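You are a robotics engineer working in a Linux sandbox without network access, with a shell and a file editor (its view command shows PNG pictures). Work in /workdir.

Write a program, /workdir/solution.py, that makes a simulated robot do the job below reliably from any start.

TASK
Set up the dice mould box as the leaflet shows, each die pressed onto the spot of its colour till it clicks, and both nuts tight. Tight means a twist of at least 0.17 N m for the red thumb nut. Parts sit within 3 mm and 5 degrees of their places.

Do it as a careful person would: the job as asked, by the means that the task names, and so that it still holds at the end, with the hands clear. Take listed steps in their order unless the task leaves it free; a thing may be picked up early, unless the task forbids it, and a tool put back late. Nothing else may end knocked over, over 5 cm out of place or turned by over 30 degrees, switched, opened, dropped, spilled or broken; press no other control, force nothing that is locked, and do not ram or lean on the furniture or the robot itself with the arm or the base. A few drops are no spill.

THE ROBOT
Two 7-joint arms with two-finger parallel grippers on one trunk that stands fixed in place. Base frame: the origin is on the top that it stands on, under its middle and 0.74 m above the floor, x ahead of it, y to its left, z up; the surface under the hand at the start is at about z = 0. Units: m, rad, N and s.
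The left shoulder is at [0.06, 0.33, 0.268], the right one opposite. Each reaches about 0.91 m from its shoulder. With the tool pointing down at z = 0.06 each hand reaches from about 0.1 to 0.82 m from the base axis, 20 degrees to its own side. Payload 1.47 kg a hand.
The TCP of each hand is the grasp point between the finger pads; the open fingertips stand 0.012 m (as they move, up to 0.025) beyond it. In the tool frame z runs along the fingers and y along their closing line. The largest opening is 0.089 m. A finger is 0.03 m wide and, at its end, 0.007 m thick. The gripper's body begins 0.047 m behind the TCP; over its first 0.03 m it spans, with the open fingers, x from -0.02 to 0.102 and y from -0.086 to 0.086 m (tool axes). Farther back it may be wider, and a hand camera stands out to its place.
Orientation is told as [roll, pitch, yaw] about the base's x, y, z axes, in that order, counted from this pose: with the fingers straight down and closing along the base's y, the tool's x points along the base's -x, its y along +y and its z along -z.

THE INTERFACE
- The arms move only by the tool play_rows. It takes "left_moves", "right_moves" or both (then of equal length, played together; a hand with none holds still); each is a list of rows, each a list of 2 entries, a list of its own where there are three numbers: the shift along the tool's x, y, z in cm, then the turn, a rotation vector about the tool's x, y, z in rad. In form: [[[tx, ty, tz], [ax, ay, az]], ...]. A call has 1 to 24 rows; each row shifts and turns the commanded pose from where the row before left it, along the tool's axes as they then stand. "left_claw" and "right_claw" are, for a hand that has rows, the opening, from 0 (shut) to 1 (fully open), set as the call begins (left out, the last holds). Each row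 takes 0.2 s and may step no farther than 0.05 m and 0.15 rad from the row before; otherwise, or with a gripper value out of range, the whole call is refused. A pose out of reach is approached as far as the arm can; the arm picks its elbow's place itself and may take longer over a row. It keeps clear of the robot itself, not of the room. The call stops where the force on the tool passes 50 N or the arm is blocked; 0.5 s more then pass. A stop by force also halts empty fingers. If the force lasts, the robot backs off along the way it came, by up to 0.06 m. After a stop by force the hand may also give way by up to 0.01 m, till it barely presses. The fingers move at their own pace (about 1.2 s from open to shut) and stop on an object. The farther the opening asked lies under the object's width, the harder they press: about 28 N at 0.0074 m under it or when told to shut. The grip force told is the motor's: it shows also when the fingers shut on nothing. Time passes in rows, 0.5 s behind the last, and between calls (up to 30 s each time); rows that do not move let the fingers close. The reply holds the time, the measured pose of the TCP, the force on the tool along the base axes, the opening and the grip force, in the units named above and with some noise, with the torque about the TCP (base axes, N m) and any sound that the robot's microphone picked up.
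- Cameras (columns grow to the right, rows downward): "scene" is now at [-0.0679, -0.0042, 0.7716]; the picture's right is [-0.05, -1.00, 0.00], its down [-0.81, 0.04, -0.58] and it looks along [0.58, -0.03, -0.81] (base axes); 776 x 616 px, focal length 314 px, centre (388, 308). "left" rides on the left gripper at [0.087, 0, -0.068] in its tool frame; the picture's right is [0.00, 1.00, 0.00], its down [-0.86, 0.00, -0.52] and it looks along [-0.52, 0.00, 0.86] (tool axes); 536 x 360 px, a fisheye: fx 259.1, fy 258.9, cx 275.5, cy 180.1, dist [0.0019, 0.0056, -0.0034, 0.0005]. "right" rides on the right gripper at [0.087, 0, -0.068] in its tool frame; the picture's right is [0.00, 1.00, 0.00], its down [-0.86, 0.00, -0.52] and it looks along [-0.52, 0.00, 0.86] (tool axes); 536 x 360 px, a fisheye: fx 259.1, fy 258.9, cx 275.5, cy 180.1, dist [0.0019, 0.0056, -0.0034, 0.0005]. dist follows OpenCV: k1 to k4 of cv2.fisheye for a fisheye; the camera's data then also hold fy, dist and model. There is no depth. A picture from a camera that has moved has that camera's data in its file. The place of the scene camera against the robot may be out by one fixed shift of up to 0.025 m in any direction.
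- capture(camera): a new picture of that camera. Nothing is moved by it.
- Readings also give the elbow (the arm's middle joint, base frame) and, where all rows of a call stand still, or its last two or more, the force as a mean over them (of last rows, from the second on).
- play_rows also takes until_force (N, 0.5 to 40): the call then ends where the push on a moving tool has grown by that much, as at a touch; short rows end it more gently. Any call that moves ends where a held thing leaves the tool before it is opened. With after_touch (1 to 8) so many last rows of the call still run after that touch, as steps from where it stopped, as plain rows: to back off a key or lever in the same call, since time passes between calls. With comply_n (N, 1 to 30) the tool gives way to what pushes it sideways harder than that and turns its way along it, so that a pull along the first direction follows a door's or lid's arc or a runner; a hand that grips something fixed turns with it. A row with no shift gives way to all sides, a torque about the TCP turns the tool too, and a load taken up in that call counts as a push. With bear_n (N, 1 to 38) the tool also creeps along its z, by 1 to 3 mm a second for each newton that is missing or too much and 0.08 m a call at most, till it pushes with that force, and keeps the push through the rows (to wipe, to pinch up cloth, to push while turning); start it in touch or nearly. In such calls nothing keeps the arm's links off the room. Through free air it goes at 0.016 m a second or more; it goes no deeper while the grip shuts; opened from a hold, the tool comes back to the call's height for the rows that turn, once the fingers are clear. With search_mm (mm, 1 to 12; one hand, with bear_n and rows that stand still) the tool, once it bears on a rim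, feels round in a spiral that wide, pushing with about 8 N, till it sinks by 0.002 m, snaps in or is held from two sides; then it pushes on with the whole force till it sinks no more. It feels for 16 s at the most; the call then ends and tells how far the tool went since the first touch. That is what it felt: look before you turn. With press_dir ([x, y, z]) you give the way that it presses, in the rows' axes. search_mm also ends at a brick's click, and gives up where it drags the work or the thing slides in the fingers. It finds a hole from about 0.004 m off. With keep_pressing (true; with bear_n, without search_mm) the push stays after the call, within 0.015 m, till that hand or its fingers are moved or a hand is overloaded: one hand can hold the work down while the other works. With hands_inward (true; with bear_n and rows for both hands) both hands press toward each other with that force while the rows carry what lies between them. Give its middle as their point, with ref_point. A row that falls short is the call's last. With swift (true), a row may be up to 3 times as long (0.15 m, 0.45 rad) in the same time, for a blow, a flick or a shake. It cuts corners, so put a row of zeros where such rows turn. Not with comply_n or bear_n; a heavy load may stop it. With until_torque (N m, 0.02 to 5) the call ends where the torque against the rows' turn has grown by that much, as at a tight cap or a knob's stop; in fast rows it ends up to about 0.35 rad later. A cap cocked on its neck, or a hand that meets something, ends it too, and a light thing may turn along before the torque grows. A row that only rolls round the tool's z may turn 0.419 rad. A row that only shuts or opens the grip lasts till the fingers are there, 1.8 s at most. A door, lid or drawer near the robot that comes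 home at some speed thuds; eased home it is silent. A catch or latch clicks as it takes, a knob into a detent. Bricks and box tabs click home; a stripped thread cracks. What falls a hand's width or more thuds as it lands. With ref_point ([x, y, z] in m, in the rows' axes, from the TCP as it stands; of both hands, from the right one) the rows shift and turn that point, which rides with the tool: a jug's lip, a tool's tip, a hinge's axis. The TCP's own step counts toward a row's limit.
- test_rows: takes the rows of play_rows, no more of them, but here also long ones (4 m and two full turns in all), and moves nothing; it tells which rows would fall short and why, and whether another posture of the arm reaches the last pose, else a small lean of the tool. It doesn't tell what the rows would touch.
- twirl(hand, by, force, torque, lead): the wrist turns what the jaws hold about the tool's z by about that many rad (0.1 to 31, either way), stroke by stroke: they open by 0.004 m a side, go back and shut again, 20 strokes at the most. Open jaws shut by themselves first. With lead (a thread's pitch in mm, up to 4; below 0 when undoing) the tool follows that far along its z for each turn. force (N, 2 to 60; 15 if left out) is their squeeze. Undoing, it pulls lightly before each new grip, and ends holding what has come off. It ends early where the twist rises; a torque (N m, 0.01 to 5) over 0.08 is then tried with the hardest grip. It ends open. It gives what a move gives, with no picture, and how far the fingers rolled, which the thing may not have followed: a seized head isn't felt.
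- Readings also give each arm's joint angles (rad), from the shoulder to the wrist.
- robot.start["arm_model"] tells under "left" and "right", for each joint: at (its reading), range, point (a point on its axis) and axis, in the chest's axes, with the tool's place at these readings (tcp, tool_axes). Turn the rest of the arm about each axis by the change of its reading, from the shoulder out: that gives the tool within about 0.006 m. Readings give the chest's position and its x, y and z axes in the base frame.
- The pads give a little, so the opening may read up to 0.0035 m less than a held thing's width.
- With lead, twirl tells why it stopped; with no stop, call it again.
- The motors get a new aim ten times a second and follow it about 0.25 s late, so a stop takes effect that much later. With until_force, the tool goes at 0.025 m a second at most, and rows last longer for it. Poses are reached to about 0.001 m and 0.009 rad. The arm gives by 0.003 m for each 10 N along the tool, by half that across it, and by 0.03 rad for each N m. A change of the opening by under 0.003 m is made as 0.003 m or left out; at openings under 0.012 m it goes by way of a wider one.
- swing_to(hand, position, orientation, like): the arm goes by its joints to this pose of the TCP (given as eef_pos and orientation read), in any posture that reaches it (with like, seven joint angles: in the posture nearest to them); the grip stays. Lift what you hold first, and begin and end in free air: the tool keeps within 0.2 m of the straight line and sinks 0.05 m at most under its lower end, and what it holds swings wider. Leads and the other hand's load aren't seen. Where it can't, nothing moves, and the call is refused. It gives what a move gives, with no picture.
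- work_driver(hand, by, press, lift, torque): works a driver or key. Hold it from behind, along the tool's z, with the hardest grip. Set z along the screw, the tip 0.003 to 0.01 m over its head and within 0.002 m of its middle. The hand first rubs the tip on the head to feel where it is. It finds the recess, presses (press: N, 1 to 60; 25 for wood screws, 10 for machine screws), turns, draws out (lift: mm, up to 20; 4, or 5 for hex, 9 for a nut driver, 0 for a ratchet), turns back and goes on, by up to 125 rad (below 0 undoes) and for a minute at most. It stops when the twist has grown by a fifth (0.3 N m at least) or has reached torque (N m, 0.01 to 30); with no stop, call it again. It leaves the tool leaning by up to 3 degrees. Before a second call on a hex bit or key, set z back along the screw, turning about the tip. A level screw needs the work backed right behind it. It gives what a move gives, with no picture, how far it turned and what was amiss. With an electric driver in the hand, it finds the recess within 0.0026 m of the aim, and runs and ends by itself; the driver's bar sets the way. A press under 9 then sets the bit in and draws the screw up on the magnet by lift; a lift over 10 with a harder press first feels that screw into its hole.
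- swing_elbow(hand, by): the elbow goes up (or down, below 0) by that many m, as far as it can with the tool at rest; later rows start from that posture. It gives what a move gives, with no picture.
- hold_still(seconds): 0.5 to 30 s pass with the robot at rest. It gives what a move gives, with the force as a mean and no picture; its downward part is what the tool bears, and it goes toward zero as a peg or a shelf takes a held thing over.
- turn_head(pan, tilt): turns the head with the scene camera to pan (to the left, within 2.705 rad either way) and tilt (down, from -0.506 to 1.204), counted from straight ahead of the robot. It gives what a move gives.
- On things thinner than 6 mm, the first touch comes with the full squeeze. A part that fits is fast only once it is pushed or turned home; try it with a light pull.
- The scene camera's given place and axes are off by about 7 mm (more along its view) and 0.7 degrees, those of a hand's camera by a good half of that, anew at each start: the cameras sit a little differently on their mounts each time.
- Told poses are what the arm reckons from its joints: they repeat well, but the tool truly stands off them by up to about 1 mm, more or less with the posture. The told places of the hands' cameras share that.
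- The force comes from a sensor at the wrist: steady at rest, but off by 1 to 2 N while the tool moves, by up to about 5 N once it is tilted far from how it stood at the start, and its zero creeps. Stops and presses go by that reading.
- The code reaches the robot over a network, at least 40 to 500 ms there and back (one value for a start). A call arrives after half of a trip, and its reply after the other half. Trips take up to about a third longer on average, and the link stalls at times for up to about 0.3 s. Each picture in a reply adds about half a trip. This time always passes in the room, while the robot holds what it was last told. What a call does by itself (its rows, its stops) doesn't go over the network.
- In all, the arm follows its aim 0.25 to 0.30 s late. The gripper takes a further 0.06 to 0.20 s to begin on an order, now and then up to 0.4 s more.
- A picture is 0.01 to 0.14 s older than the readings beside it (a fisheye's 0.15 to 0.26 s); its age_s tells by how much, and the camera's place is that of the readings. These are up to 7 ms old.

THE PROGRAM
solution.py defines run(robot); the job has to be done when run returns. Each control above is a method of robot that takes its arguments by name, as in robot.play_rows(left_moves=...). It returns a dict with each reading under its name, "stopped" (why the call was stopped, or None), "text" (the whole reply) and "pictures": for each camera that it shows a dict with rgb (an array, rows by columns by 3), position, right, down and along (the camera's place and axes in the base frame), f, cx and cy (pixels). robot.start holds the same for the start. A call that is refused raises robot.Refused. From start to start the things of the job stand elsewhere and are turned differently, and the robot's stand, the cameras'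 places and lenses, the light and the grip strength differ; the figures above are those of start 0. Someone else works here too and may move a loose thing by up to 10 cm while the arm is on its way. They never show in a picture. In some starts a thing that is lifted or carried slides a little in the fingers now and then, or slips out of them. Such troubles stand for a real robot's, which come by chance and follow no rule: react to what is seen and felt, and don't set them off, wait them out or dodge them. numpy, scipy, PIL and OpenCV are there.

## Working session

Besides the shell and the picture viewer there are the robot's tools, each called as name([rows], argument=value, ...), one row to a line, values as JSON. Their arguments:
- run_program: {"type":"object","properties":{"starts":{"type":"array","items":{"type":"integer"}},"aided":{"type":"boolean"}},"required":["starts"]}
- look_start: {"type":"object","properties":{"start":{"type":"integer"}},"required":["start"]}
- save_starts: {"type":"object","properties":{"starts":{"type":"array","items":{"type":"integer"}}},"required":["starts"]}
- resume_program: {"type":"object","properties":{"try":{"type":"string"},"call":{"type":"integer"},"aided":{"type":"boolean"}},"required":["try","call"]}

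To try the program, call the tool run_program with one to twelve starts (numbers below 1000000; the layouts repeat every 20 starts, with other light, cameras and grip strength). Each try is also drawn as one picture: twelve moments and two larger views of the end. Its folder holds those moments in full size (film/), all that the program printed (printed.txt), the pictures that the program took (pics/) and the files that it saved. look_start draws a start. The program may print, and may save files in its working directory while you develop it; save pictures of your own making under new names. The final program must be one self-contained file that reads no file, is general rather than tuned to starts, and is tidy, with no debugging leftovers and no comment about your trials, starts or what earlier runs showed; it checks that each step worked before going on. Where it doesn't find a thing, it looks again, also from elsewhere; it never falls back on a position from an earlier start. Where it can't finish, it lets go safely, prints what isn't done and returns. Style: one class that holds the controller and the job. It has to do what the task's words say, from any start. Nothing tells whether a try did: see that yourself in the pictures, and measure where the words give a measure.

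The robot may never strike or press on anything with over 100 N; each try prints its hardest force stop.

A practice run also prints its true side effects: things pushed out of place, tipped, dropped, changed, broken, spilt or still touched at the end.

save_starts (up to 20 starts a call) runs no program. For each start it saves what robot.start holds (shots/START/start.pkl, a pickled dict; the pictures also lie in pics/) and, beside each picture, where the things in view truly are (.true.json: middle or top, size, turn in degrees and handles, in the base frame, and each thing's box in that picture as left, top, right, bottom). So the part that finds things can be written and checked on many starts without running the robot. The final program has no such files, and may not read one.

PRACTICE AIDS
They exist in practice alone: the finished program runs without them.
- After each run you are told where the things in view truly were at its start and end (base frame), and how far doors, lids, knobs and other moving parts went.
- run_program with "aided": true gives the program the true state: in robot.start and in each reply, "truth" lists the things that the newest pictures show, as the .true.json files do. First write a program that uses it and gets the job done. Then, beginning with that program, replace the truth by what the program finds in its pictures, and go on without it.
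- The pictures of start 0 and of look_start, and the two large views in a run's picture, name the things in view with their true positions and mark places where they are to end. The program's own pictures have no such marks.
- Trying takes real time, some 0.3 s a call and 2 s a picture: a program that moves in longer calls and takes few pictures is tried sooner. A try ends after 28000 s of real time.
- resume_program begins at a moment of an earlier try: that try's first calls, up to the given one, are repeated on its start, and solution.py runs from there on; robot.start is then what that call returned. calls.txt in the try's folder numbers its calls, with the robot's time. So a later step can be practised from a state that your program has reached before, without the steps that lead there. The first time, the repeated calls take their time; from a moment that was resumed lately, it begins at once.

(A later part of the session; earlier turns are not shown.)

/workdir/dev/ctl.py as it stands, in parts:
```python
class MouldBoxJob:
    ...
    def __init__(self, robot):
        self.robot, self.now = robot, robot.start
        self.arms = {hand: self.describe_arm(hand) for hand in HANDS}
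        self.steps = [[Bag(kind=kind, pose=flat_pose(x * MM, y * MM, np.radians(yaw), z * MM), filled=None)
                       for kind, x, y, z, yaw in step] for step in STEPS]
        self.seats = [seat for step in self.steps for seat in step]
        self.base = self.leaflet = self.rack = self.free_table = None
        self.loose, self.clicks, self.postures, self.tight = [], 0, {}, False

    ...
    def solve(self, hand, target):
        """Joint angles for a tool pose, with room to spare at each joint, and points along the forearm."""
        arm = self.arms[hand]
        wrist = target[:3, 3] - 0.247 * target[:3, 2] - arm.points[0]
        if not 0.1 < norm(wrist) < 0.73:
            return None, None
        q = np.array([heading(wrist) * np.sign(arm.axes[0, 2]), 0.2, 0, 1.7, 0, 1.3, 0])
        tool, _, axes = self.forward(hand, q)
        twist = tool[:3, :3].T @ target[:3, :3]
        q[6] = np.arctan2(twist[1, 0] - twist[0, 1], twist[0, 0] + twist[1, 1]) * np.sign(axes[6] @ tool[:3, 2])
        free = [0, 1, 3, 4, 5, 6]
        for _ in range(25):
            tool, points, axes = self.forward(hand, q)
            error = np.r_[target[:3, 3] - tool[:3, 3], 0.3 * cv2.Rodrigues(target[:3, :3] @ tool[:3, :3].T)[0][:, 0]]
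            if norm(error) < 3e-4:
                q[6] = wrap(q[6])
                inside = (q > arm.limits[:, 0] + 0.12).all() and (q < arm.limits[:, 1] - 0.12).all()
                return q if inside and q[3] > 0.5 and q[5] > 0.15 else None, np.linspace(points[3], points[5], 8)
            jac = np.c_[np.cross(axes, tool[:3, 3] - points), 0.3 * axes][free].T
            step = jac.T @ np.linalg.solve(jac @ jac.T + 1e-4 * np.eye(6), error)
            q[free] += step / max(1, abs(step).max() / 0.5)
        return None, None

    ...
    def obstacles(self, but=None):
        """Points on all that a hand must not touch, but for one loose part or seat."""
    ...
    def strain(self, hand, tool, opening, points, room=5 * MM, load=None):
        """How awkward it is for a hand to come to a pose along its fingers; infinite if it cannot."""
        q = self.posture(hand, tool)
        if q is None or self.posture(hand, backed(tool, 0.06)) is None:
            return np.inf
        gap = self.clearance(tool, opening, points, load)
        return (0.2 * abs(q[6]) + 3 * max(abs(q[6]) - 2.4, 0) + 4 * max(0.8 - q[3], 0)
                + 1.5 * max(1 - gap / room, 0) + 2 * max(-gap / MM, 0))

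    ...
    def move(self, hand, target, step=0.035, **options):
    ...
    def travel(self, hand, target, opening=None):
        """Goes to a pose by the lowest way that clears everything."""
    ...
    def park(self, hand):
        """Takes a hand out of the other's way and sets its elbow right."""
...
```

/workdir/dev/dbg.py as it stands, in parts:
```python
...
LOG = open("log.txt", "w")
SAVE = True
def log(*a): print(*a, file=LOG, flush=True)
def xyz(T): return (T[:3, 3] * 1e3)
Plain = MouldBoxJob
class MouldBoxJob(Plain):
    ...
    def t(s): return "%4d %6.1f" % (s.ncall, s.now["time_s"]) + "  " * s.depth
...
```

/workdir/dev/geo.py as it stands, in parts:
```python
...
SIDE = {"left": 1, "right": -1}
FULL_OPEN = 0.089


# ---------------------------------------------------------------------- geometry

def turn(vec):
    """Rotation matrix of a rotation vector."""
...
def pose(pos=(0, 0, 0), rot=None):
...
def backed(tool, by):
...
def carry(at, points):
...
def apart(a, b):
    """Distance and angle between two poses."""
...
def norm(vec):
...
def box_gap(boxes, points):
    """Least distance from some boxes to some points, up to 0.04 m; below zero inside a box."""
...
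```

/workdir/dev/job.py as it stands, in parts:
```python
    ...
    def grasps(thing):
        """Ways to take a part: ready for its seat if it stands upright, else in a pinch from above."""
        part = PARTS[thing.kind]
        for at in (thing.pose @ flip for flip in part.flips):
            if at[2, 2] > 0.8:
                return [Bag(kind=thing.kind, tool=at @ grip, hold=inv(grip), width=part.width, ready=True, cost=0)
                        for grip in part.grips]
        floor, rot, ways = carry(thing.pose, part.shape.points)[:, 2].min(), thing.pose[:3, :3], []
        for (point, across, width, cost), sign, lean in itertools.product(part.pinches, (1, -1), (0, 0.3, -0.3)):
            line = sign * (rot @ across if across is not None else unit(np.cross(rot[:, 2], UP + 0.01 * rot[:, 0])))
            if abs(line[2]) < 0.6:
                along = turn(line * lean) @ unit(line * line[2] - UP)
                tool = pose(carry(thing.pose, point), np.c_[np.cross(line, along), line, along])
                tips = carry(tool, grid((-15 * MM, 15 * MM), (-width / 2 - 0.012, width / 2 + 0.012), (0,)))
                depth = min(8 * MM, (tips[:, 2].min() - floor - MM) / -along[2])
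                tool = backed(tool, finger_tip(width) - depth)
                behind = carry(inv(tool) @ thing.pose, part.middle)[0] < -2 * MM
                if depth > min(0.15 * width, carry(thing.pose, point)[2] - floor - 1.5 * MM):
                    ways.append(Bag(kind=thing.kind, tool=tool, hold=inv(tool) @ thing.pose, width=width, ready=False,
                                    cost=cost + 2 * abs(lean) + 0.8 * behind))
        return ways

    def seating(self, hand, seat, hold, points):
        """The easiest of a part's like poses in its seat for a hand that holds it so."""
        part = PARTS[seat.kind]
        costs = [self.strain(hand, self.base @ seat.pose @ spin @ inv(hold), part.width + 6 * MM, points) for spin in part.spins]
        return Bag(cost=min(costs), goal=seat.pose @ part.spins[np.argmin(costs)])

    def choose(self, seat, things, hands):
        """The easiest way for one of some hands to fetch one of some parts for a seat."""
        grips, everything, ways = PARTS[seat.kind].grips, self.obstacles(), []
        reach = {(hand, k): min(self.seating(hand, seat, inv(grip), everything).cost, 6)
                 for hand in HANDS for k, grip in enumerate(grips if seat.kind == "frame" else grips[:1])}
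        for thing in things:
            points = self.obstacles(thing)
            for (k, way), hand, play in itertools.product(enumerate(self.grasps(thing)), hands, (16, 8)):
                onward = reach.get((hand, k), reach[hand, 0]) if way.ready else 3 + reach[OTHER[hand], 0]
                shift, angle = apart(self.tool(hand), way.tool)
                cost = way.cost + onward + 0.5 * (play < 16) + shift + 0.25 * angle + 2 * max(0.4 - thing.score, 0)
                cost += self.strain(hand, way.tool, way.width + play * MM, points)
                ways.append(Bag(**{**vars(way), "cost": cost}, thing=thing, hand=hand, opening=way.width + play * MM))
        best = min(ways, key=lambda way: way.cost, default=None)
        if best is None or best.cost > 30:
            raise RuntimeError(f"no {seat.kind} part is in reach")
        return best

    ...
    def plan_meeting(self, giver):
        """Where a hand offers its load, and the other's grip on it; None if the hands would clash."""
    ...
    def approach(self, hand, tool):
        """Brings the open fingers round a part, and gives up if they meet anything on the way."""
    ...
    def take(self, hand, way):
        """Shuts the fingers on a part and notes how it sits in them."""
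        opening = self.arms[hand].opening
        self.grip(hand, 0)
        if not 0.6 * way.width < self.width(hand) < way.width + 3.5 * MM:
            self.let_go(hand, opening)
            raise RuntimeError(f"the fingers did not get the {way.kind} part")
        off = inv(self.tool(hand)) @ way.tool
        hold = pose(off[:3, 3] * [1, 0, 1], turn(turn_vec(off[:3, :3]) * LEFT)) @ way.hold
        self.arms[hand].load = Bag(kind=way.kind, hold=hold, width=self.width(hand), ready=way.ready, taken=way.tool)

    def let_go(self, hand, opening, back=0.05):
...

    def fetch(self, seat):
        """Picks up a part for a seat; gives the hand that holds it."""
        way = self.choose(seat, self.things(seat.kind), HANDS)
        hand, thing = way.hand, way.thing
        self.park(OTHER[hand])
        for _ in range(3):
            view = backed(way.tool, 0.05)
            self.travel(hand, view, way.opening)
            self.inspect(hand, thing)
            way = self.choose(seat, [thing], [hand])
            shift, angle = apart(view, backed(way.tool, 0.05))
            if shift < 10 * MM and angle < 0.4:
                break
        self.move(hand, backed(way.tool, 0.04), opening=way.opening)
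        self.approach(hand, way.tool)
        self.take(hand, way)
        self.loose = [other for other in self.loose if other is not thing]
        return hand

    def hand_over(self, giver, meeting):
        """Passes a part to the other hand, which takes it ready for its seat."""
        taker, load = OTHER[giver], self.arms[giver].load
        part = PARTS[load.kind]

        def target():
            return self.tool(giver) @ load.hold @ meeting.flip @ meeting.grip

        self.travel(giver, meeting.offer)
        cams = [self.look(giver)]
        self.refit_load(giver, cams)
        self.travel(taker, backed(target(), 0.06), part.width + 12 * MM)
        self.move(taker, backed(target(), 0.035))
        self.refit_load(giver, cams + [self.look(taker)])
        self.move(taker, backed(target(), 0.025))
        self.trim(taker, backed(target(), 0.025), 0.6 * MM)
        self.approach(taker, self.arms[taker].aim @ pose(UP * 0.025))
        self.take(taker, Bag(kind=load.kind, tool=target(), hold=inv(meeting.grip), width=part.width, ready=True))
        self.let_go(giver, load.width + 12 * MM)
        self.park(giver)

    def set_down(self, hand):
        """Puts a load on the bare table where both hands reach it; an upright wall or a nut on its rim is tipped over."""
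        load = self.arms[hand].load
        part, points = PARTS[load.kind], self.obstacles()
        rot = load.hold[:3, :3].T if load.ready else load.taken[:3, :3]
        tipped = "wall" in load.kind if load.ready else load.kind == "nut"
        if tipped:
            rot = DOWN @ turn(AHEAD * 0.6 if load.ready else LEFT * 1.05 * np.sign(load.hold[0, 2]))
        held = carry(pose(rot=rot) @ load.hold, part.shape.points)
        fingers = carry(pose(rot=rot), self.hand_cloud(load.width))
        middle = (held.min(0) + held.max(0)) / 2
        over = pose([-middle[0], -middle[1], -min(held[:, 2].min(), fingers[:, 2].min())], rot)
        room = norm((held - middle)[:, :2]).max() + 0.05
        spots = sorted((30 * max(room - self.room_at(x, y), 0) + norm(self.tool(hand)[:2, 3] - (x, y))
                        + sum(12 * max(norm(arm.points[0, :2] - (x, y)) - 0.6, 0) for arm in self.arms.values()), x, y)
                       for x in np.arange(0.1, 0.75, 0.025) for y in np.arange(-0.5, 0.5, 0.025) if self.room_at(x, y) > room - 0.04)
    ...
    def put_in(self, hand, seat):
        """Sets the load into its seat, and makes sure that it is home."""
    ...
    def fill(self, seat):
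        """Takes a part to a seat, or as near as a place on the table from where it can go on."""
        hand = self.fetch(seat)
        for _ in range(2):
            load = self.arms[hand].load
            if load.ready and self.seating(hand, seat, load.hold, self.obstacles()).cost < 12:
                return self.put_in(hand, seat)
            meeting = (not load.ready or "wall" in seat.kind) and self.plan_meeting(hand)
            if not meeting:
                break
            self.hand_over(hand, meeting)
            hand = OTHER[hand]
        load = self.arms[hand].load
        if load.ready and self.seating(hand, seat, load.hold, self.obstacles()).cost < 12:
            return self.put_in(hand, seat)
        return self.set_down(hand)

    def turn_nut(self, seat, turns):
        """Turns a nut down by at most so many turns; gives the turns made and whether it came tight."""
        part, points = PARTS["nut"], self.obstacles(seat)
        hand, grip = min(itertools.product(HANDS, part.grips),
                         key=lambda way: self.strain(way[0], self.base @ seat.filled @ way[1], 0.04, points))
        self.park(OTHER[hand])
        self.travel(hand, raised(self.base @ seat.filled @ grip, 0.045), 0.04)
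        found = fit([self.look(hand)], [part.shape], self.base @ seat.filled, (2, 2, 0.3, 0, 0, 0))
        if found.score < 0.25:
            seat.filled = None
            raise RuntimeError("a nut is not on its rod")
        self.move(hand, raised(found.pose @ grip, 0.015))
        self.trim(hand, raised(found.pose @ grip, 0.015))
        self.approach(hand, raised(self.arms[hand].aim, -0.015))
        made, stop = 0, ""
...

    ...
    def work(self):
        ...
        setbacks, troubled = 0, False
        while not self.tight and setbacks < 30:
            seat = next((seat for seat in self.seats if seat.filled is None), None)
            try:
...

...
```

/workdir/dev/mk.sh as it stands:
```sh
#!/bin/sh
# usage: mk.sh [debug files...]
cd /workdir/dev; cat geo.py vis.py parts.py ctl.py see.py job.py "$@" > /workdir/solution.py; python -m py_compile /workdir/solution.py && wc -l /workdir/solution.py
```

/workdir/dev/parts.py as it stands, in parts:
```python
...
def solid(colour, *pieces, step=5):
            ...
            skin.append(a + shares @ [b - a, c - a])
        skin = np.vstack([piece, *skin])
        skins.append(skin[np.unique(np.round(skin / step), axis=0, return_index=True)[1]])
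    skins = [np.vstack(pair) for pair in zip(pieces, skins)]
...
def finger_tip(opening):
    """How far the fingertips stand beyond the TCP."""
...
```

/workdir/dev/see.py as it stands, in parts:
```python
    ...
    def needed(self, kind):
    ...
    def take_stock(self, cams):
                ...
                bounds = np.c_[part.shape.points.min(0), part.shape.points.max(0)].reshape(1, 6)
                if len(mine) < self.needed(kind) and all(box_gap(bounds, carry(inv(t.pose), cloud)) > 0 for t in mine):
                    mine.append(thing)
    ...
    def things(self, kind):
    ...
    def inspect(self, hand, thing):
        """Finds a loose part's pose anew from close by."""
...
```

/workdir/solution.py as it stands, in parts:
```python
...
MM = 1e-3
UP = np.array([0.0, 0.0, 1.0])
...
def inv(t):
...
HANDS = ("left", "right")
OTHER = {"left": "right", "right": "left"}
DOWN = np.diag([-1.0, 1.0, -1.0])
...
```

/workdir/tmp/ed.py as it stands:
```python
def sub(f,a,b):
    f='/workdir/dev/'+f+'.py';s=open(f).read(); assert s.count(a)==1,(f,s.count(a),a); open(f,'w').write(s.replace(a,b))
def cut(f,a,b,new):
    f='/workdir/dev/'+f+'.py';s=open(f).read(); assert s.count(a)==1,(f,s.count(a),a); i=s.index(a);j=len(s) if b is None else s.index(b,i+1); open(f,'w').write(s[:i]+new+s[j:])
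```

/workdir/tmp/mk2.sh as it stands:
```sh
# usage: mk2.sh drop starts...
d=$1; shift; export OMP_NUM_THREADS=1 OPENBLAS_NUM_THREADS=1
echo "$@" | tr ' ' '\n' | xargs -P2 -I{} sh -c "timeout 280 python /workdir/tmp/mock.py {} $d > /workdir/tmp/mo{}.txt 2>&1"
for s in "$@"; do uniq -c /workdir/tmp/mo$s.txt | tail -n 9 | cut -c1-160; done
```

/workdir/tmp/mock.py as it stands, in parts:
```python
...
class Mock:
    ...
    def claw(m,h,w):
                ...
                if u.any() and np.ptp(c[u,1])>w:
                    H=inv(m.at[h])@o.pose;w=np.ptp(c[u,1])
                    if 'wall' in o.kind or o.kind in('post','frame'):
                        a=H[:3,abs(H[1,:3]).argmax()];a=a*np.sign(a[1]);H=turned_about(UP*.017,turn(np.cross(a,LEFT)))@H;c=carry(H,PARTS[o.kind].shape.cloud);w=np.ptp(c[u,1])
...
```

```bash
cd /workdir; export OMP_NUM_THREADS=1 OPENBLAS_NUM_THREADS=1; python - <<'E'
exec(open('/workdir/tmp/ed.py').read())
cut('job','''        """Ways to take a part: ready''','''            line = sign *''','''        """Ways to take a part: a grip that is ready for its seat if it stands upright, and pinches from above."""
        part = PARTS[thing.kind]
        at = max((thing.pose @ flip for flip in part.flips), key=lambda at: at[2, 2])
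        upright, pinches, ways = at[2, 2] > 0.8, part.pinches, []
        if upright:
            ways = [Bag(kind=thing.kind, tool=at @ grip, hold=inv(grip), width=part.width, ready=True, upright=True, cost=0)
                    for grip in part.grips]
            pinches = [(carry(grip, UP * (finger_tip(part.width) - 8 * MM)), grip[:3, 1], part.width, 4) for grip in part.grips]
        floor, rot = carry(at, part.shape.points)[:, 2].min(), at[:3, :3]
        for (point, across, width, cost), sign, lean in itertools.product(pinches, (1, -1)[:2 - upright], (0.3, -0.3, 0)[:3 - upright]):
''')
s=open('/workdir/dev/job.py').read()
i=s.index('            line = sign *');j=s.index('    def seating')
b=s[i:j].replace('thing.pose','at').replace('ready=False,\n                                    cost=cost','ready=False,\n                                    upright=upright, cost=cost')
s=s[:i]+b+s[j:]
s=s.replace('upright, pinches, ways = at[2, 2] > 0.8,','upright, pinches, ways = bool(at[2, 2] > 0.8),')
s=s.replace('ready=way.ready, taken=way.tool)','ready=way.ready,\n                                   upright=way.upright, taken=way.tool)')
s=s.replace('hold=inv(meeting.grip), width=part.width, ready=True))','hold=inv(meeting.grip), width=part.width, ready=True, upright=True))')
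s=s.replace('''        tipped = "wall" in load.kind if load.ready else load.kind == "nut"
        if tipped:
            rot = DOWN @ turn(AHEAD * 0.6 if load.ready else''','''        tipped = "wall" in load.kind if load.upright else load.kind == "nut"
        if tipped:
            rot = DOWN @ turn(AHEAD * 0.6 if load.upright else''')
i=s.index('        hand = self.fetch(seat)');j=s.index('    def turn_nut')
s=s[:i]+'''        hand = self.fetch(seat)
        for passes in range(3):
            load = self.arms[hand].load
            if load.ready and self.seating(hand, seat, load.hold, self.obstacles()).cost < 12:
                return self.put_in(hand, seat)
            meeting = passes < 2 and (not load.upright or "wall" in seat.kind) and self.plan_meeting(hand)
            if not meeting:
                return self.set_down(hand)
            self.hand_over(hand, meeting)
            hand = OTHER[hand]

'''+s[j:]
s=s.replace('''                cost += self.strain(hand, way.tool, way.width + play * MM, points)
''','''                cost += self.strain(hand, way.tool, way.width + play * MM, points)
                cost += sum(0.6 + (apart(tool, way.tool)[1] < 0.2) for tool in self.misses if apart(tool, way.tool)[0] < 0.02)
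''')
s=s.replace('''        self.park(OTHER[hand])
        for _ in range(3):
            view = backed''','''        misses, self.misses = self.misses, self.misses + [way.tool]
        self.park(OTHER[hand])
        for _ in range(3):
            view = backed''')
open('/workdir/dev/job.py','w').write(s)
# a failed fetch is remembered, so that the next one is made differently
cut('job','''    def fetch(self, seat):''','''    def hand_over''','''    def fetch(self, seat):
        """Picks up a part for a seat; gives the hand that holds it. A grasp that fails is avoided later."""
        way = self.choose(seat, self.things(seat.kind), HANDS)
        hand, thing = way.hand, way.thing
        self.park(OTHER[hand])
        try:
            for _ in range(3):
                view = backed(way.tool, 0.05)
                self.travel(hand, view, way.opening)
                self.inspect(hand, thing)
                way = self.choose(seat, [thing], [hand])
                shift, angle = apart(view, backed(way.tool, 0.05))
                if shift < 10 * MM and angle < 0.4:
                    break
            self.move(hand, backed(way.tool, 0.04), opening=way.opening)
            self.approach(hand, way.tool)
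            self.take(hand, way)
        except RuntimeError:
            self.misses.append(way.tool)
            raise
        self.loose = [other for other in self.loose if other is not thing]
        return hand

''')
sub('ctl','self.loose, self.clicks, self.postures, self.tight = [], 0, {}, False','self.loose, self.misses, self.postures, self.clicks, self.tight = [], [], {}, 0, False')
sub('see','''                if len(mine) < self.needed(kind) and all(box_gap(bounds, carry(inv(t.pose), cloud)) > 0 for t in mine):''','''                wanted = len(mine) < self.needed(kind) + (thing.score > 0.4 and "wall" not in kind)
                if wanted and all(box_gap(bounds, carry(inv(t.pose), cloud)) > 0 for t in mine):''')
s=open('/workdir/tmp/mock.py').read()
s=s.replace("w=np.ptp(c[u,1])\n                    o.by[h]=pose([0,-(c[u,1].max()+c[u,1].min())/2,0])@H;","w=np.ptp(c[u,1]);w=.004 if w<.005 else w\n                    o.by[h]=pose([0,-(H[1,3] if w<.005 else (c[u,1].max()+c[u,1].min())/2),0])@H;")
open('/workdir/tmp/mock.py','w').write(s)
w=list(__import__('pickle').load(open('/workdir/tmp/world18.pkl','rb')))
import numpy as np
for i,(k,p) in enumerate(w[3]):
    if k=='post' and p[0,3]<.1: p[:]=np.eye(4);p[:2,3]=.806,.388
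__import__('pickle').dump(tuple(w),open('/workdir/tmp/world18.pkl','wb'))
E
sh tmp/mk2.sh 0 0 11 18 19
```

```text
      1 == start 0
     30 Setback: the fingers did not get the frame part
      1 Not done: frame, nut, nut, tightening the nuts.
      1 t=2039 calls=1360 pics=387 cpu=78
      1 <string>:132: UserWarning: Gimbal lock detected. Setting third angle to zero since it is not possible to uniquely determine all angles.
      1 == start 11
     30 Setback: the fingers did not get the frame part
      1 Not done: frame, nut, nut, tightening the nuts.
      1 t=2004 calls=1311 pics=390 cpu=82
      1 == start 18
     30 Setback: the fingers did not get the frame part
      1 Not done: frame, nut, nut, tightening the nuts.
      1 t=2241 calls=1427 pics=391 cpu=89
      1 == start 19
     30 Setback: the fingers did not get the frame part
      1 Not done: frame, nut, nut, tightening the nuts.
      1 t=2100 calls=1325 pics=389 cpu=82
```

```bash
cd /workdir; grep -n -m1 -B7 '!!' tmp/mock0/log.txt | cut -c1-150; grep -v ' \. \|pic \|base\|load\|lower\|feel\|press' tmp/mock11/log.txt | sed -n '/fill post/,/fill frame/p' | cut -c1-130 | awk 'NR<60' | grep -v inspect
```

```text
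686- 454  753.9   inspect frame 0.51 [-0.9 -0.3  0.1] truth 
687- 454  753.9   choose frame right True 0.4 [ 386.8 -303.9   26.2] open 34
688- 455  755.1   . play_ r 1 _claw=0.38 [ 386.8 -303.9   66.2] F [0 0 0] w34.2   
689- 456  758.4   . play_ r 13 force=5 [ 386.8 -303.9   26.2] F [0 0 0] w34.2   
690- 457  759.6   . play_ r 1 _claw=0 [ 386.8 -303.9   26.2] F [0 0 0] w8.4   
691- 458  760.8   . play_ r 1 _claw=0.38 [ 386.8 -303.9   26.2] F [0 0 0] w34.2   
692- 459  762.3   . play_ r 4  [ 386.8 -303.9   76.2] F [0 0 0] w34.2   
693: 459  762.3   !! fill the fingers did not get the frame part
 260  456.0 fill post
 260  456.0   choose post right True 0.8 [350.8  15.8  63.2] open 36
 262  458.8   choose post right True 0.3 [350.3  16.1  63.5] open 36
 265  464.5   put_in right post
 275  480.7 fill post
 275  480.7   choose post right True 0.9 [357.   75.5  63.2] open 36
 277  483.7   choose post right True 0.4 [356.8  75.8  63.5] open 36
 280  489.4   put_in right post
 290  505.6 fill post
 290  505.6   choose post left True 0.8 [538.  367.4  63. ] open 36
 293  512.3   choose post left True 0.4 [538.4 367.1  63.6] open 36
 296  518.0   put_in left post
 307  537.1 fill post
 307  537.1   choose post left True 0.8 [568.1 262.7  63.1] open 36
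 309  539.9   choose post left True 0.4 [567.9 262.2  63.5] open 36
 312  545.6   put_in left post
 322  562.2 fill long wall
 322  562.2   choose long wall left True 0.8 [448.5 153.   64.4] open 20
 324  565.2   choose long wall left True 0.3 [448.1 152.9  66.3] open 20
 327  570.9   put_in left long wall
 338  590.2 fill long wall
 338  590.2   choose long wall left True 0.8 [504.3 152.4  65.8] open 20
 340  593.0   choose long wall left True 0.3 [504.  152.4  66.2] open 20
 343  598.7   put_in left long wall
 354  619.0 fill short wall
 354  619.0   choose short wall left True 7.0 [503.8 286.6  64.4] open 20
 356  622.6   choose short wall left True 6.3 [504.  286.   65.9] open 20
 359  628.3   meeting ('3.2', array([640. , 335.4,  75. ]), array([ 0., -1., -0.])) cpu 0.5
 359  628.3   hand_over left 
 372  657.6   put_in right short wall
 383  679.3 fill short wall
 383  679.3   choose short wall left True 2.3 [448.6 286.5  64.4] open 20
 386  686.0   choose short wall left True 1.7 [448.9 286.9  65.8] open 20
 389  691.7   put_in left short wall
 401  717.3 fill frame
```

```bash
cd /workdir; export OMP_NUM_THREADS=1 OPENBLAS_NUM_THREADS=1; python - <<'E'
exec(open('/workdir/tmp/ed.py').read())
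sub('parts','''        skin = np.vstack([piece, *skin])
''','''        skin = np.vstack(skin)
        skin = skin[np.argsort(-norm((skin - piece.mean(0)) / (np.ptp(piece, axis=0) + 0.1)))]
''')
sub('ctl','''                + 1.5 * max(1 - gap / room, 0)''','''                + 30 * max(0.18 - backed(tool, WRIST)[2, 3], 0) + 1.5 * max(1 - gap / room, 0)''')
sub('ctl','0.247 * target','WRIST * target')
sub('geo','FULL_OPEN = 0.089\n','FULL_OPEN = 0.089\nWRIST = 0.247\nMOST_SETBACKS = 30\n')
sub('job','setbacks < 30','setbacks < MOST_SETBACKS')
sub('dbg','SAVE = True\n','SAVE = True\nMOST_SETBACKS = 5\n')
E
sh tmp/mk2.sh 0 0 19; grep -v ' \. \|pic ' tmp/mock19/log.txt | tail -22 | cut -c1-130; sh dev/mk.sh dbg.py
```

```text
      1 == start 0
      2 Setback: the long wall part does not go into its seat
      3 Setback: no long wall part is in reach
      1 Not done: long wall, short wall, short wall, frame, nut, nut, tightening the nuts.
      1 t=966 calls=606 pics=131 cpu=39
      1 == start 19
      1 Setback: the long wall part does not go into its seat
      1 Setback: the long wall part is not home
      1 Setback: the short wall part is not where it was
      2 Setback: no short wall part is in reach
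      1 Not done: short wall, frame, nut, nut, tightening the nuts.
      1 t=997 calls=591 pics=142 cpu=43
 505  878.5       feel_top -> 0.0001507730199720586
 506  879.6 fill short wall
 506  879.6   choose short wall right True 3.2 [ 559.  -190.5   66.7] open 12
 509  888.1   inspect short wall 0.12 [ 3.   1.  -1.3] truth 
 509  888.1   !! fill the short wall part is not where it was
 509  888.1 free_hands
 511  892.9 survey short wall
 533  919.1   base True 0.79 [ 0.6 -0.7  0. ] -6.6
 533  919.1   stock frame [ 289 -338    4] 0.73 z1.0 | nut [614  60   6] 0.89 z1.0 | nut [636 389   6] 0.82 z1.0
 551  944.9   base True 0.80 [-0.1  0.1  0. ] -0.4
 551  944.9   stock frame [ 289 -338    5] 0.81 z1.0 | nut [614  60   6] 0.89 z1.0 | nut [637 388   6] 0.86 z1.0
 551  944.9 fill short wall
 551  944.9   !! fill no short wall part is in reach
 551  944.9 free_hands
 551  944.9 survey short wall
 573  971.1   base True 0.79 [0. 0. 0.] 0.2
 573  971.1   stock frame [ 289 -338    4] 0.73 z1.0 | nut [614  60   6] 0.89 z1.0 | nut [636 389   6] 0.82 z1.0
 591  996.9   base True 0.80 [-0.1 -0.1 -0. ] -0.1
 591  996.9   stock frame [ 289 -338    5] 0.81 z1.0 | nut [614  60   6] 0.89 z1.0 | nut [637 388   6] 0.86 z1.0
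 591  996.9 fill short wall
 591  996.9   !! fill no short wall part is in reach
 591  996.9 free_hands
1474 /workdir/solution.py
```

run_program(starts=[0,5,11,18], aided=true)

```text
start 0: the program ran to its end; ended at 541 s after 303 calls; force stops 0; side effects: none; picture: runs/015_start0/film.png
truly, at the start (base frame, m): mould base middle [0.526, 0.01, 0.044], turned -150.0 degrees; grooved post middle [0.364, 0.166, 0.029], turned 78.0 degrees; grooved post middle [0.596, 0.255, 0.029], turned -12.0 degrees; grooved post middle [0.338, 0.214, 0.029], turned 29.0 degrees; grooved post middle [0.541, 0.184, 0.029], turned -93.0 degrees; long acrylic wall middle [0.433, 0.275, 0.03], turned 89.0 degrees; long acrylic wall middle [0.489, 0.274, 0.03], turned 89.0 degrees; short acrylic wall middle [0.436, 0.41, 0.03], turned 89.0 degrees; short acrylic wall middle [0.492, 0.409, 0.03], turned 89.0 degrees; clamp frame middle [0.435, -0.3, 0.005], turned 88.0 degrees; red four-sided die middle [0.336, -0.128, 0.006], turned 6.0 degrees; orange six-sided die middle [0.613, -0.339, 0.01], turned -174.0 degrees; yellow eight-sided die middle [0.528, -0.232, 0.009], turned 177.0 degrees; green ten-sided die middle [0.664, -0.368, 0.01], turned -130.0 degrees; pink percentile die middle [0.552, -0.325, 0.01], turned -15.0 degrees; blue twelve-sided die middle [0.566, -0.173, 0.01], turned 177.0 degrees
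truly, at the end (base frame, m): mould base middle [0.526, 0.01, 0.044], turned -150.0 degrees; grooved post middle [0.364, 0.166, 0.029], turned 78.0 degrees; grooved post middle [0.596, 0.255, 0.029], turned -12.0 degrees; grooved post middle [0.338, 0.214, 0.029], turned 29.0 degrees; grooved post middle [0.541, 0.184, 0.029], turned -93.0 degrees; long acrylic wall middle [0.433, 0.275, 0.03], turned 89.0 degrees; long acrylic wall middle [0.489, 0.274, 0.03], turned 89.0 degrees; short acrylic wall middle [0.436, 0.41, 0.03], turned 89.0 degrees; short acrylic wall middle [0.492, 0.409, 0.03], turned 89.0 degrees; clamp frame middle [0.435, -0.3, 0.005], turned 88.0 degrees; red four-sided die middle [0.336, -0.128, 0.006], turned 6.0 degrees; orange six-sided die middle [0.613, -0.339, 0.01], turned -174.0 degrees; yellow eight-sided die middle [0.519, -0.014, 0.023], turned -59.0 degrees; green ten-sided die middle [0.493, -0.029, 0.033], turned -156.0 degrees; pink percentile die middle [0.552, -0.325, 0.01], turned -15.0 degrees; blue twelve-sided die middle [0.566, -0.173, 0.01], turned 177.0 degrees
Setback: the yellow part is not home
Setback: no yellow part is in reach
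Setback: no yellow part is in reach
Setback: no yellow part is in reach
Setback: no yellow part is in reach
Not done: yellow, orange, red, purple, blue, pink, post, post, post, post, long wall, long wall, short wall, short wall, frame, nut, nut, tightening the nuts.
t=541 calls=303 pics=103 cpu=63

start 5: the program ran to its end; ended at 452 s after 262 calls; force stops 0; side effects: none; picture: runs/015_start5/film.png
truly, at the start (base frame, m): mould base middle [0.528, -0.033, 0.044], turned -15.0 degrees; grooved post middle [0.358, 0.024, 0.029], turned -33.0 degrees; grooved post middle [0.431, 0.348, 0.029], turned -70.0 degrees; grooved post middle [0.63, 0.317, 0.029], turned 59.0 degrees; grooved post middle [0.428, 0.169, 0.029], turned -105.0 degrees; long acrylic wall middle [0.515, 0.191, 0.03], turned 90.0 degrees; long acrylic wall middle [0.571, 0.191, 0.03], turned 90.0 degrees; short acrylic wall middle [0.515, 0.326, 0.03], turned 90.0 degrees; short acrylic wall middle [0.571, 0.326, 0.03], turned 90.0 degrees; clamp frame middle [0.326, -0.319, 0.005], turned 11.0 degrees; red four-sided die middle [0.421, -0.168, 0.006], turned 4.0 degrees; orange six-sided die middle [0.53, -0.245, 0.01], turned 35.0 degrees; yellow eight-sided die middle [0.339, -0.118, 0.009], turned -33.0 degrees; green ten-sided die middle [0.633, -0.28, 0.01], turned -176.0 degrees; pink percentile die middle [0.495, -0.17, 0.01], turned -95.0 degrees; blue twelve-sided die middle [0.629, -0.436, 0.01], turned -83.0 degrees
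truly, at the end (base frame, m): mould base middle [0.528, -0.033, 0.044], turned -15.0 degrees; grooved post middle [0.358, 0.024, 0.029], turned -33.0 degrees; grooved post middle [0.431, 0.348, 0.029], turned -70.0 degrees; grooved post middle [0.63, 0.317, 0.029], turned 59.0 degrees; grooved post middle [0.428, 0.169, 0.029], turned -105.0 degrees; long acrylic wall middle [0.515, 0.191, 0.03], turned 90.0 degrees; long acrylic wall middle [0.571, 0.191, 0.03], turned 90.0 degrees; short acrylic wall middle [0.515, 0.326, 0.03], turned 90.0 degrees; short acrylic wall middle [0.571, 0.326, 0.03], turned 90.0 degrees; clamp frame middle [0.326, -0.319, 0.005], turned 11.0 degrees; red four-sided die middle [0.421, -0.168, 0.006], turned 4.0 degrees; orange six-sided die middle [0.53, -0.245, 0.01], turned 35.0 degrees; yellow eight-sided die middle [0.339, -0.118, 0.009], turned -33.0 degrees; green ten-sided die middle [0.579, -0.028, 0.034], turned 13.0 degrees; pink percentile die middle [0.495, -0.17, 0.01], turned -95.0 degrees; blue twelve-sided die middle [0.629, -0.436, 0.01], turned -83.0 degrees
Setback: the green part is not where it was
Setback: the green part is not home
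Setback: no green part is in reach
Setback: no green part is in reach
Setback: no green part is in reach
Not done: green, yellow, orange, red, purple, blue, pink, post, post, post, post, long wall, long wall, short wall, short wall, frame, nut, nut, tightening the nuts.
t=452 calls=262 pics=91 cpu=60

start 11: the program ran to its end; ended at 823 s after 497 calls; force stops 0; side effects: none; picture: runs/015_start11/film.png
truly, at the start (base frame, m): mould base middle [0.552, -0.134, 0.044], turned -35.0 degrees; grooved post middle [0.353, 0.013, 0.029], turned 111.0 degrees; grooved post middle [0.361, 0.072, 0.029], turned 137.0 degrees; grooved post middle [0.542, 0.366, 0.029], turned 22.0 degrees; grooved post middle [0.572, 0.262, 0.029], turned 5.0 degrees; long acrylic wall middle [0.452, 0.15, 0.03], turned 90.0 degrees; long acrylic wall middle [0.508, 0.15, 0.03], turned 90.0 degrees; short acrylic wall middle [0.452, 0.285, 0.03], turned 90.0 degrees; short acrylic wall middle [0.508, 0.285, 0.03], turned 90.0 degrees; clamp frame middle [0.43, -0.39, 0.005], turned 90.0 degrees; red four-sided die middle [0.366, -0.15, 0.006], turned -11.0 degrees; orange six-sided die middle [0.62, -0.49, 0.01], turned -74.0 degrees; yellow eight-sided die middle [0.609, -0.33, 0.009], turned -127.0 degrees; green ten-sided die middle [0.459, -0.557, 0.01], turned -41.0 degrees; pink percentile die middle [0.248, -0.319, 0.01], turned -79.0 degrees; blue twelve-sided die middle [0.327, -0.231, 0.01], turned 129.0 degrees
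truly, at the end (base frame, m): mould base middle [0.545, -0.132, 0.044], turned -35.0 degrees; grooved post middle [0.353, 0.013, 0.029], turned 111.0 degrees; grooved post middle [0.361, 0.072, 0.029], turned 137.0 degrees; grooved post middle [0.542, 0.366, 0.029], turned 22.0 degrees; grooved post middle [0.572, 0.262, 0.029], turned 5.0 degrees; long acrylic wall middle [0.452, 0.15, 0.03], turned 90.0 degrees; long acrylic wall middle [0.508, 0.15, 0.03], turned 90.0 degrees; short acrylic wall middle [0.452, 0.285, 0.03], turned 90.0 degrees; short acrylic wall middle [0.508, 0.285, 0.03], turned 90.0 degrees; clamp frame middle [0.43, -0.39, 0.005], turned 90.0 degrees; red four-sided die middle [0.518, -0.09, 0.03], turned -148.0 degrees; orange six-sided die middle [0.542, -0.108, 0.035], turned -160.0 degrees; yellow eight-sided die middle [0.569, -0.126, 0.033], turned -98.0 degrees; green ten-sided die middle [0.595, -0.144, 0.033], turned -90.0 degrees; pink percentile die middle [0.248, -0.319, 0.01], turned -79.0 degrees; blue twelve-sided die middle [0.536, -0.145, 0.034], turned 38.0 degrees
Setback: the fingers met something
Setback: the blue part is not home
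Setback: no blue part is in reach
Setback: no blue part is in reach
Setback: no blue part is in reach
Not done: blue, pink, post, post, post, post, long wall, long wall, short wall, short wall, frame, nut, nut, tightening the nuts.
t=823 calls=497 pics=114 cpu=57

start 18: the program ran to its end; ended at 297 s after 161 calls; force stops 0; side effects: none; picture: runs/015_start18/film.png
truly, at the start (base frame, m): mould base middle [0.479, 0.205, 0.044], turned 157.0 degrees; grooved post middle [0.331, -0.017, 0.029], turned 85.0 degrees; grooved post middle [0.806, 0.388, 0.029], turned -164.0 degrees; grooved post middle [0.757, 0.396, 0.029], turned -40.0 degrees; grooved post middle [0.582, 0.602, 0.029], turned 45.0 degrees; long acrylic wall middle [0.602, 0.449, 0.03], turned 38.0 degrees; long acrylic wall middle [0.637, 0.405, 0.03], turned 38.0 degrees; short acrylic wall middle [0.708, 0.533, 0.03], turned 38.0 degrees; short acrylic wall middle [0.743, 0.489, 0.03], turned 38.0 degrees; clamp frame middle [0.231, 0.076, 0.005], turned 34.0 degrees; red four-sided die middle [0.149, -0.117, 0.006], turned -109.0 degrees; orange six-sided die middle [0.39, 0.376, 0.01], turned -96.0 degrees; yellow eight-sided die middle [0.292, -0.09, 0.009], turned 91.0 degrees; green ten-sided die middle [0.104, 0.233, 0.01], turned -145.0 degrees; pink percentile die middle [0.041, 0.166, 0.01], turned 110.0 degrees; blue twelve-sided die middle [0.132, -0.229, 0.01], turned 102.0 degrees
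truly, at the end (base frame, m): mould base middle [0.479, 0.205, 0.044], turned 157.0 degrees; grooved post middle [0.331, -0.017, 0.029], turned 85.0 degrees; grooved post middle [0.806, 0.388, 0.029], turned -164.0 degrees; grooved post middle [0.757, 0.396, 0.029], turned -40.0 degrees; grooved post middle [0.582, 0.602, 0.029], turned 45.0 degrees; long acrylic wall middle [0.602, 0.449, 0.03], turned 38.0 degrees; long acrylic wall middle [0.637, 0.405, 0.03], turned 38.0 degrees; short acrylic wall middle [0.708, 0.533, 0.03], turned 38.0 degrees; short acrylic wall middle [0.743, 0.489, 0.03], turned 38.0 degrees; clamp frame middle [0.231, 0.076, 0.005], turned 34.0 degrees; red four-sided die middle [0.149, -0.117, 0.006], turned -109.0 degrees; orange six-sided die middle [0.39, 0.376, 0.01], turned -96.0 degrees; yellow eight-sided die middle [0.292, -0.09, 0.009], turned 91.0 degrees; green ten-sided die middle [0.104, 0.233, 0.01], turned -145.0 degrees; pink percentile die middle [0.041, 0.166, 0.01], turned 110.0 degrees; blue twelve-sided die middle [0.132, -0.229, 0.01], turned 102.0 degrees
Setback: play_rows was refused: row 1 steps farther than a row can; nothing moved
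Setback: stopped in row 23 (left hand): the arm was blocked (arm near the other arm); the commanded pose is now the measured one
Setback: play_rows was refused: row 1 steps farther than a row can; nothing moved
Setback: play_rows was refused: row 1 steps farther than a row can; nothing moved
Setback: stopped in row 23 (left hand): the arm was blocked (arm near the other arm); the commanded pose is now the measured one
Not done: green, yellow, orange, red, purple, blue, pink, post, post, post, post, long wall, long wall, short wall, short wall, frame, nut, nut, tightening the nuts.
t=297 calls=158 pics=62 cpu=45
```

```bash
cd /workdir; ls runs/015_start0 | head; grep -v 'pic ' runs/015_start0/log.txt | sed -n '/eye left/,/!! fill/p' | sed 's/play_ //; s/the force on the tool changed.*/TOUCH/; s/stopped in//' | cut -c1-150 | awk 'NR==1 || NR>8' | head -125
```

```text
calls.txt
film
film.png
log.txt
pics
printed.txt
solution.py
views0.pkl
views1.pkl
  38   56.0   eye left 6 [-3.6  2.2 -2.1 -1.5 -1.1  7.3 -2.4] [525.4  10.1   0. ] -150.1720608556628
  51   79.7   . r 9 _claw=0.67 [554.1   9.7 130.2] F [ 0.1 -0.1  0. ] w59.8   
  52   79.7   eye right 6 [ -3.2  -4.5   5.3   0.6  10.1 -10.2  -1. ] [525.4  10.1   0. ] -149.3548404876276
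  53   85.5   . r 24  [ 329.7 -482.3  319.7] F [0.3 0.1 0.4] w59.8   
  54   86.8   . r 4  [ 305.4 -536.7  339.8] F [ 0.1 -0.2 -0.2] w59.8   
  54   86.8   survey green 
  54   86.8     base True 0.61 [-0.  -0.1 -0. ] 1.1
  54   86.8     stock frame [ 434 -300    5] 0.68 z1.0 | long wall [434 272  31] 0.65 z1.0 | long wall [490 274  31] 0.59 z1.0 | short wall [492 409  
  54   86.8 fill green
  54   86.8   choose green right False 4.4 [ 674.5 -356.    26.2] open 34
  55  101.2   . r 15 _claw=0.38 [ 675.1 -356.8   77.6] F [0.1 0.  0. ] w33.5   
  56  101.2   inspect green 0.83 [1.5 3.8 0.3] truth [ 0.8 -0.8 -0.6]
  56  101.2   choose green right False 4.0 [ 651.  -382.7   26.7] open 34
  57  107.7   . r 24 _claw=0.38 [ 654.4 -380.    76.9] F [ 0.  -0.1  0.2] w33.5   
  58  109.5   . r 5 _claw=0.38 [ 651.4 -383.5   76.9] F [0.  0.1 0.1] w33.5   
  59  109.5   inspect green 0.89 [ 0.4  0.7 -0.1] truth [ 0.4 -1.4 -0.6]
  59  109.5   choose green right False 3.3 [ 651.5 -382.2   26.8] open 34
  60  110.7   . r 1 _claw=0.38 [ 651.3 -382.    66. ] F [0.  0.1 0. ] w33.5   
  61  113.8   . r 13 force=5 [ 651.6 -382.7   26.5] F [0.  0.  0.1] w33.5   
  62  115.2   . r 1 _claw=0 [ 651.5 -382.7   26.4] F [0.1 0.  0.2] w18.0   
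  62  115.2   meeting ('1.8', array([ 590. , -125.5,   42.7]), array([ 0. ,  0.7, -0.7])) cpu 0.2
  62  115.2   hand_over right 
  63  118.5     . r 13  [ 589.8 -125.5   42.4] F [-0.2 -0.2  0.1] w18.0   
  64  118.5     load green 1 0.76 seen 0.57 [-0.9  0.6  0.3 11.4  9.2  9.1] truth [-0.6  0.6  0. ]
  65  123.9     . l 19 _claw=0.38 [591.  -42.3 106.3] F [-0.1 -0.2  0. ] w33.5   
  66  124.8     . l 1  [590.4 -60.1  87.7] F [0.2 0.  0.1] w33.5   
  67  124.8     load green 2 0.59 seen 0.74 [  0.3   0.1   0.2   6.7 -12.5 -10.8] truth [-0.6 -0.5  0.4]
  68  126.0     . l 1  [590.3 -66.1  79.8] F [-0.1  0.   0. ] w33.5   
  69  128.1     . l 8 force=5 [590.1 -83.4  61.5] F [-0.1  0.1  0.1] w33.5   
  70  129.5     . l 1 _claw=0 [590.2 -83.5  61.7] F [ 0.1 -0.   0.2] w21.6   
  71  130.7     . r 1 _claw=0.34 [ 589.6 -125.8   42. ] F [-0.2  0.   0.1] w29.5   
  72  132.0     . r 4  [ 589.7 -160.7   79.2] F [0.  0.  0.2] w29.5   
  73  137.4     . r 24  [ 326.2 -509.1  320.1] F [0.3 0.2 0. ] w29.5   
  74  138.6     . r 3  [ 304.9 -536.7  339.4] F [0.  0.1 0.1] w29.5   
  75  144.4     . swing r 0  [ 305.4 -536.1  340.6] F [0. 0. 0.] w29.5   
  75  144.4   put_in left green
  76  148.6     . l 14  [493.1 -31.  102. ] F [ 0.  -0.2 -0.2] w21.6   
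  77  148.6     base True 0.51 [ 0.4 -0.  -0. ] -15.8
  77  148.6     load green 1 0.73 seen 0.76 [ -0.6  -0.9   0.2  11.  -13.3  -1.1] truth [-0.2 -0.9  0. ]
  77  148.6     lower_in left  0.005
  78  150.0       . l 3  [492.9 -30.3  66.3] F [0.1 0.  0. ] w21.6   
  79  151.6       . l 9 force=4 [493.  -30.3  63.4] F [0.  0.1 0.3] w21.6  row 5 (left hand): TOUCH
  80  157.8       . l 2 ear_n=8 ch_mm=3 [493.5 -29.4  57.6] F [0.1 0.9 7.1] w21.6  row 2 (left hand): it sank and bears again, or is held from two sid
  81  158.8       . l 2 force=5 [493.6 -29.4  57.6] F [-1.1  1.5  4.2] w21.6   
  81  158.8       lower_in -> True
  82  160.4     . l 1 _claw=0.31 [493.5 -29.3  57.5] F [0.2 0.1 0.1] w27.4   
  83  161.7     . l 3  [493.8 -29.7  91.1] F [0.3 0.  0.2] w27.4   
  84  162.7     . l 2  [493.2 -29.3 120.2] F [ 0.1  0.  -0.2] w27.4   
  84  162.7 fill yellow
  84  162.7   choose yellow right False 4.5 [ 525.3 -242.1   26.9] open 34
  85  166.9   . l 17  [303.7 534.2 339.3] F [0.6 0.1 0.2] w27.4   
  86  168.2   . swing l 0  [305.  535.2 339.6] F [ 0.1 -0.1  0.1] w27.4   
  87  172.8   . r 20 _claw=0.38 [ 524.7 -241.8   76.3] F [ 0.1 -0.2  0. ] w33.5   
  88  172.8   inspect yellow 0.47 [ 0.6 -3.3 -0.1] truth [-0.4 -6.6 -0.8]
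  88  172.8   choose yellow right False 3.6 [ 526.7 -245.5   26. ] open 34
  89  174.0   . r 1 _claw=0.38 [ 525.9 -245.8   65.7] F [-0.1  0.1  0.3] w33.5   
  90  177.2   . r 13 force=5 [ 526.3 -246.    25.8] F [-0.2 -0.1  0.2] w33.5   
  91  178.5   . r 1 _claw=0 [ 526.3 -246.    25.8] F [-0.3 -0.1  0.2] w16.9   
  91  178.5   meeting ('1.7', array([ 590. , -126.1,   42.7]), array([ 0. ,  0.7, -0.7])) cpu 0.1
  91  178.5   hand_over right 
  92  181.7     . r 12  [ 590.1 -125.4   42. ] F [-0.2  0.2 -0.1] w16.9   
  93  181.7     load yellow 1 0.27 seen 0.57 [  1.5   0.3  -0.3 -12.7   8.5  -0.5] truth [-0.3 -5.4 -6.7]
  94  186.2     . l 19 _claw=0.33 [590.3 -41.9 109.1] F [0.1 0.5 0.4] w29.9   
  95  187.0     . l 1  [589.8 -59.7  90.4] F [-0.4  0.2  0. ] w29.9   
  96  187.0     load yellow 2 0.30 seen 0.74 [  0.3   0.1   0.2 -10.6 -40.5  19. ] truth [-0.1 -6.8 -5.9]
  97  187.9     . l 1  [591.2 -64.1  80.2] F [-0.1  0.2  0. ] w29.9   
  98  188.7     . l 1  [590.2 -62.8  81. ] F [-0.1  0.1 -0.1] w29.9   
  99  189.5     . l 1  [591.  -63.7  79.7] F [-0.2 -0.1  0.1] w29.9   
 100  191.6     . l 8 force=5 [590.7 -81.6  62.2] F [-0.1  0.2  0.1] w29.9   
 101  193.0     . l 1 _claw=0 [590.8 -81.4  62.2] F [0.  0.1 0.2] w18.0   
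 102  194.1     . r 1 _claw=0.32 [ 589.3 -126.3   41.7] F [-0.2 -0.2  0. ] w28.4   
 103  195.5     . r 4  [ 589.8 -160.3   78.9] F [-0.1 -0.1  0.2] w28.4   
 104  200.9     . r 24  [ 325.7 -508.8  320.9] F [-0.3  0.   0.1] w28.4   
 105  202.1     . r 3  [ 304.8 -535.8  340.1] F [-0.3 -0.1 -0.1] w28.4   
 106  203.5     . swing r 0  [ 305.5 -535.6  340. ] F [-0.2  0.   0.1] w28.4   
 106  203.5   put_in left yellow
 107  206.4     . l 11  [521.4 -13.4 102.5] F [ 0.1  0.  -0.1] w17.6   
 108  206.4     base True 0.54 [-0.3  1.2 -0. ] 2.3
 108  206.4     load yellow 1 0.36 seen 0.55 [  0.2  -0.1  -0.2  -0.6 -19.5   8.4] truth [-0.1 -0.6 -8.3]
 108  206.4     lower_in left  0.005
 109  208.1       . l 4  [522.5 -15.5  70.1] F [ 2.2 -2.9  3.8] w17.6   
 110  208.8       . l 1  [522.3 -15.6  69.8] F [ 3.9 -4.5  5.8] w17.6   
 111  209.6       . l 1  [522.4 -15.3  69.8] F [ 5.7 -7.3  7.7] w17.6   
 112  210.3       . l 1  [522.  -15.1  70.1] F [ 6.3 -9.5  9.4] w18.0   
 113  211.1       . l 1  [522.2 -14.7  70.1] F [ 6.1 -9.2 13.5] w18.0   
 114  212.3       . l 9 force=4 [522.3 -15.   69.9] F [ 0.3 -0.6  0.5] w18.0  row 3 (left hand): TOUCH
 115  230.0       . l 2 ear_n=8 ch_mm=3 [525.7 -17.6  64.8] F [ 0.  -0.8  7.8] w17.6   
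 116  231.1       . l 9 force=5 [525.7 -18.   64.6] F [-0.2  0.1  0.8] w17.6  row 3 (left hand): TOUCH
 117  248.2       . l 2 ear_n=8 ch_mm=3 [524.5 -19.8  61.9] F [-0.6  1.4  8. ] w18.0   
 118  249.3       . l 8 force=5 [523.1 -19.6  61.8] F [1.4 0.7 0.9] w18.0  row 3 (left hand): TOUCH
 119  264.1       . l 2 ear_n=8 ch_mm=3 [519.6 -12.7  55.4] F [0.  0.5 7.8] w17.6  row 2 (left hand): it sank and bears again, or is held from two sid
 119  264.1       lower_in -> True
 119  264.1     press left 24
 120  265.1       . l 2  [519.9 -12.8  55.4] F [-1.3  1.2  4.1] w17.6   
 121  266.1       . l 2  [521.  -12.9  55.1] F [-1.2  1.9  7. ] w17.6   
 122  267.0       . l 2  [521.  -12.9  55.1] F [-3.1  3.4 10.6] w17.6   
 123  268.0       . l 2  [521. -13.  55.] F [-3.   4.  13.6] w17.6   
 124  269.0       . l 2  [521.2 -12.9  54.9] F [-4.   3.6 16. ] w17.6   
 125  269.9       . l 2  [521.4 -12.7  54.5] F [-3.1  4.2 18.2] w17.6   
 126  270.9       . l 2  [522.2 -12.3  54.2] F [-2.1  3.6 19.5] w18.0   
 127  271.8       . l 2  [523.9 -11.   52.8] F [-0.4  4.3 20.9] w17.6   
 128  272.9       . l 2  [524.1 -10.7  52.5] F [-1.2  5.4 23.6] w17.6   
 129  273.9       . l 2  [525.3  -9.5  51.6] F [-1.5  6.4 25.9] w17.6   
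 130  274.8       . l 2  [525.7  -8.9  50.9] F [ 0.4  5.8 26.8] w17.6   
 131  275.8       . l 2  [526.2  -8.6  50.5] F [-0.3  6.1 28.6] w17.6   
 132  278.0       . l 8  [526.2  -8.6  50.3] F [-0.2  0.   0.6] w17.6   
 132  278.0       press -> False
 133  279.1     . l 1 _claw=0.27 [526.2  -8.6  50.3] F [-0.   0.1  0.5] w23.8   
 134  280.3     . l 3  [524.9  -8.5  86. ] F [0.1 0.2 0.2] w23.8   
 134  280.3     feel_top left  0.0385
 135  281.6       . l 1 _claw=0 [521.2 -12.5  89.7] F [0.  0.3 0.5] w0.0   
 136  282.3       . l 1 _claw=0 [521.2 -12.5  89.8] F [0.1 0.2 0.3] w0.0   
 137  285.3       . l 12 force=3 [521.  -12.7  72.9] F [-0.2  0.1  0.6] w0.0   
 137  285.3       feel_top -> -inf
 138  286.3     . l 2  [520.5 -12.6 102.9] F [0.1 0.2 0.4] w0.0   
 138  286.3     !! put_in the yellow part is not home
 138  286.3   !! fill the yellow part is not home
```

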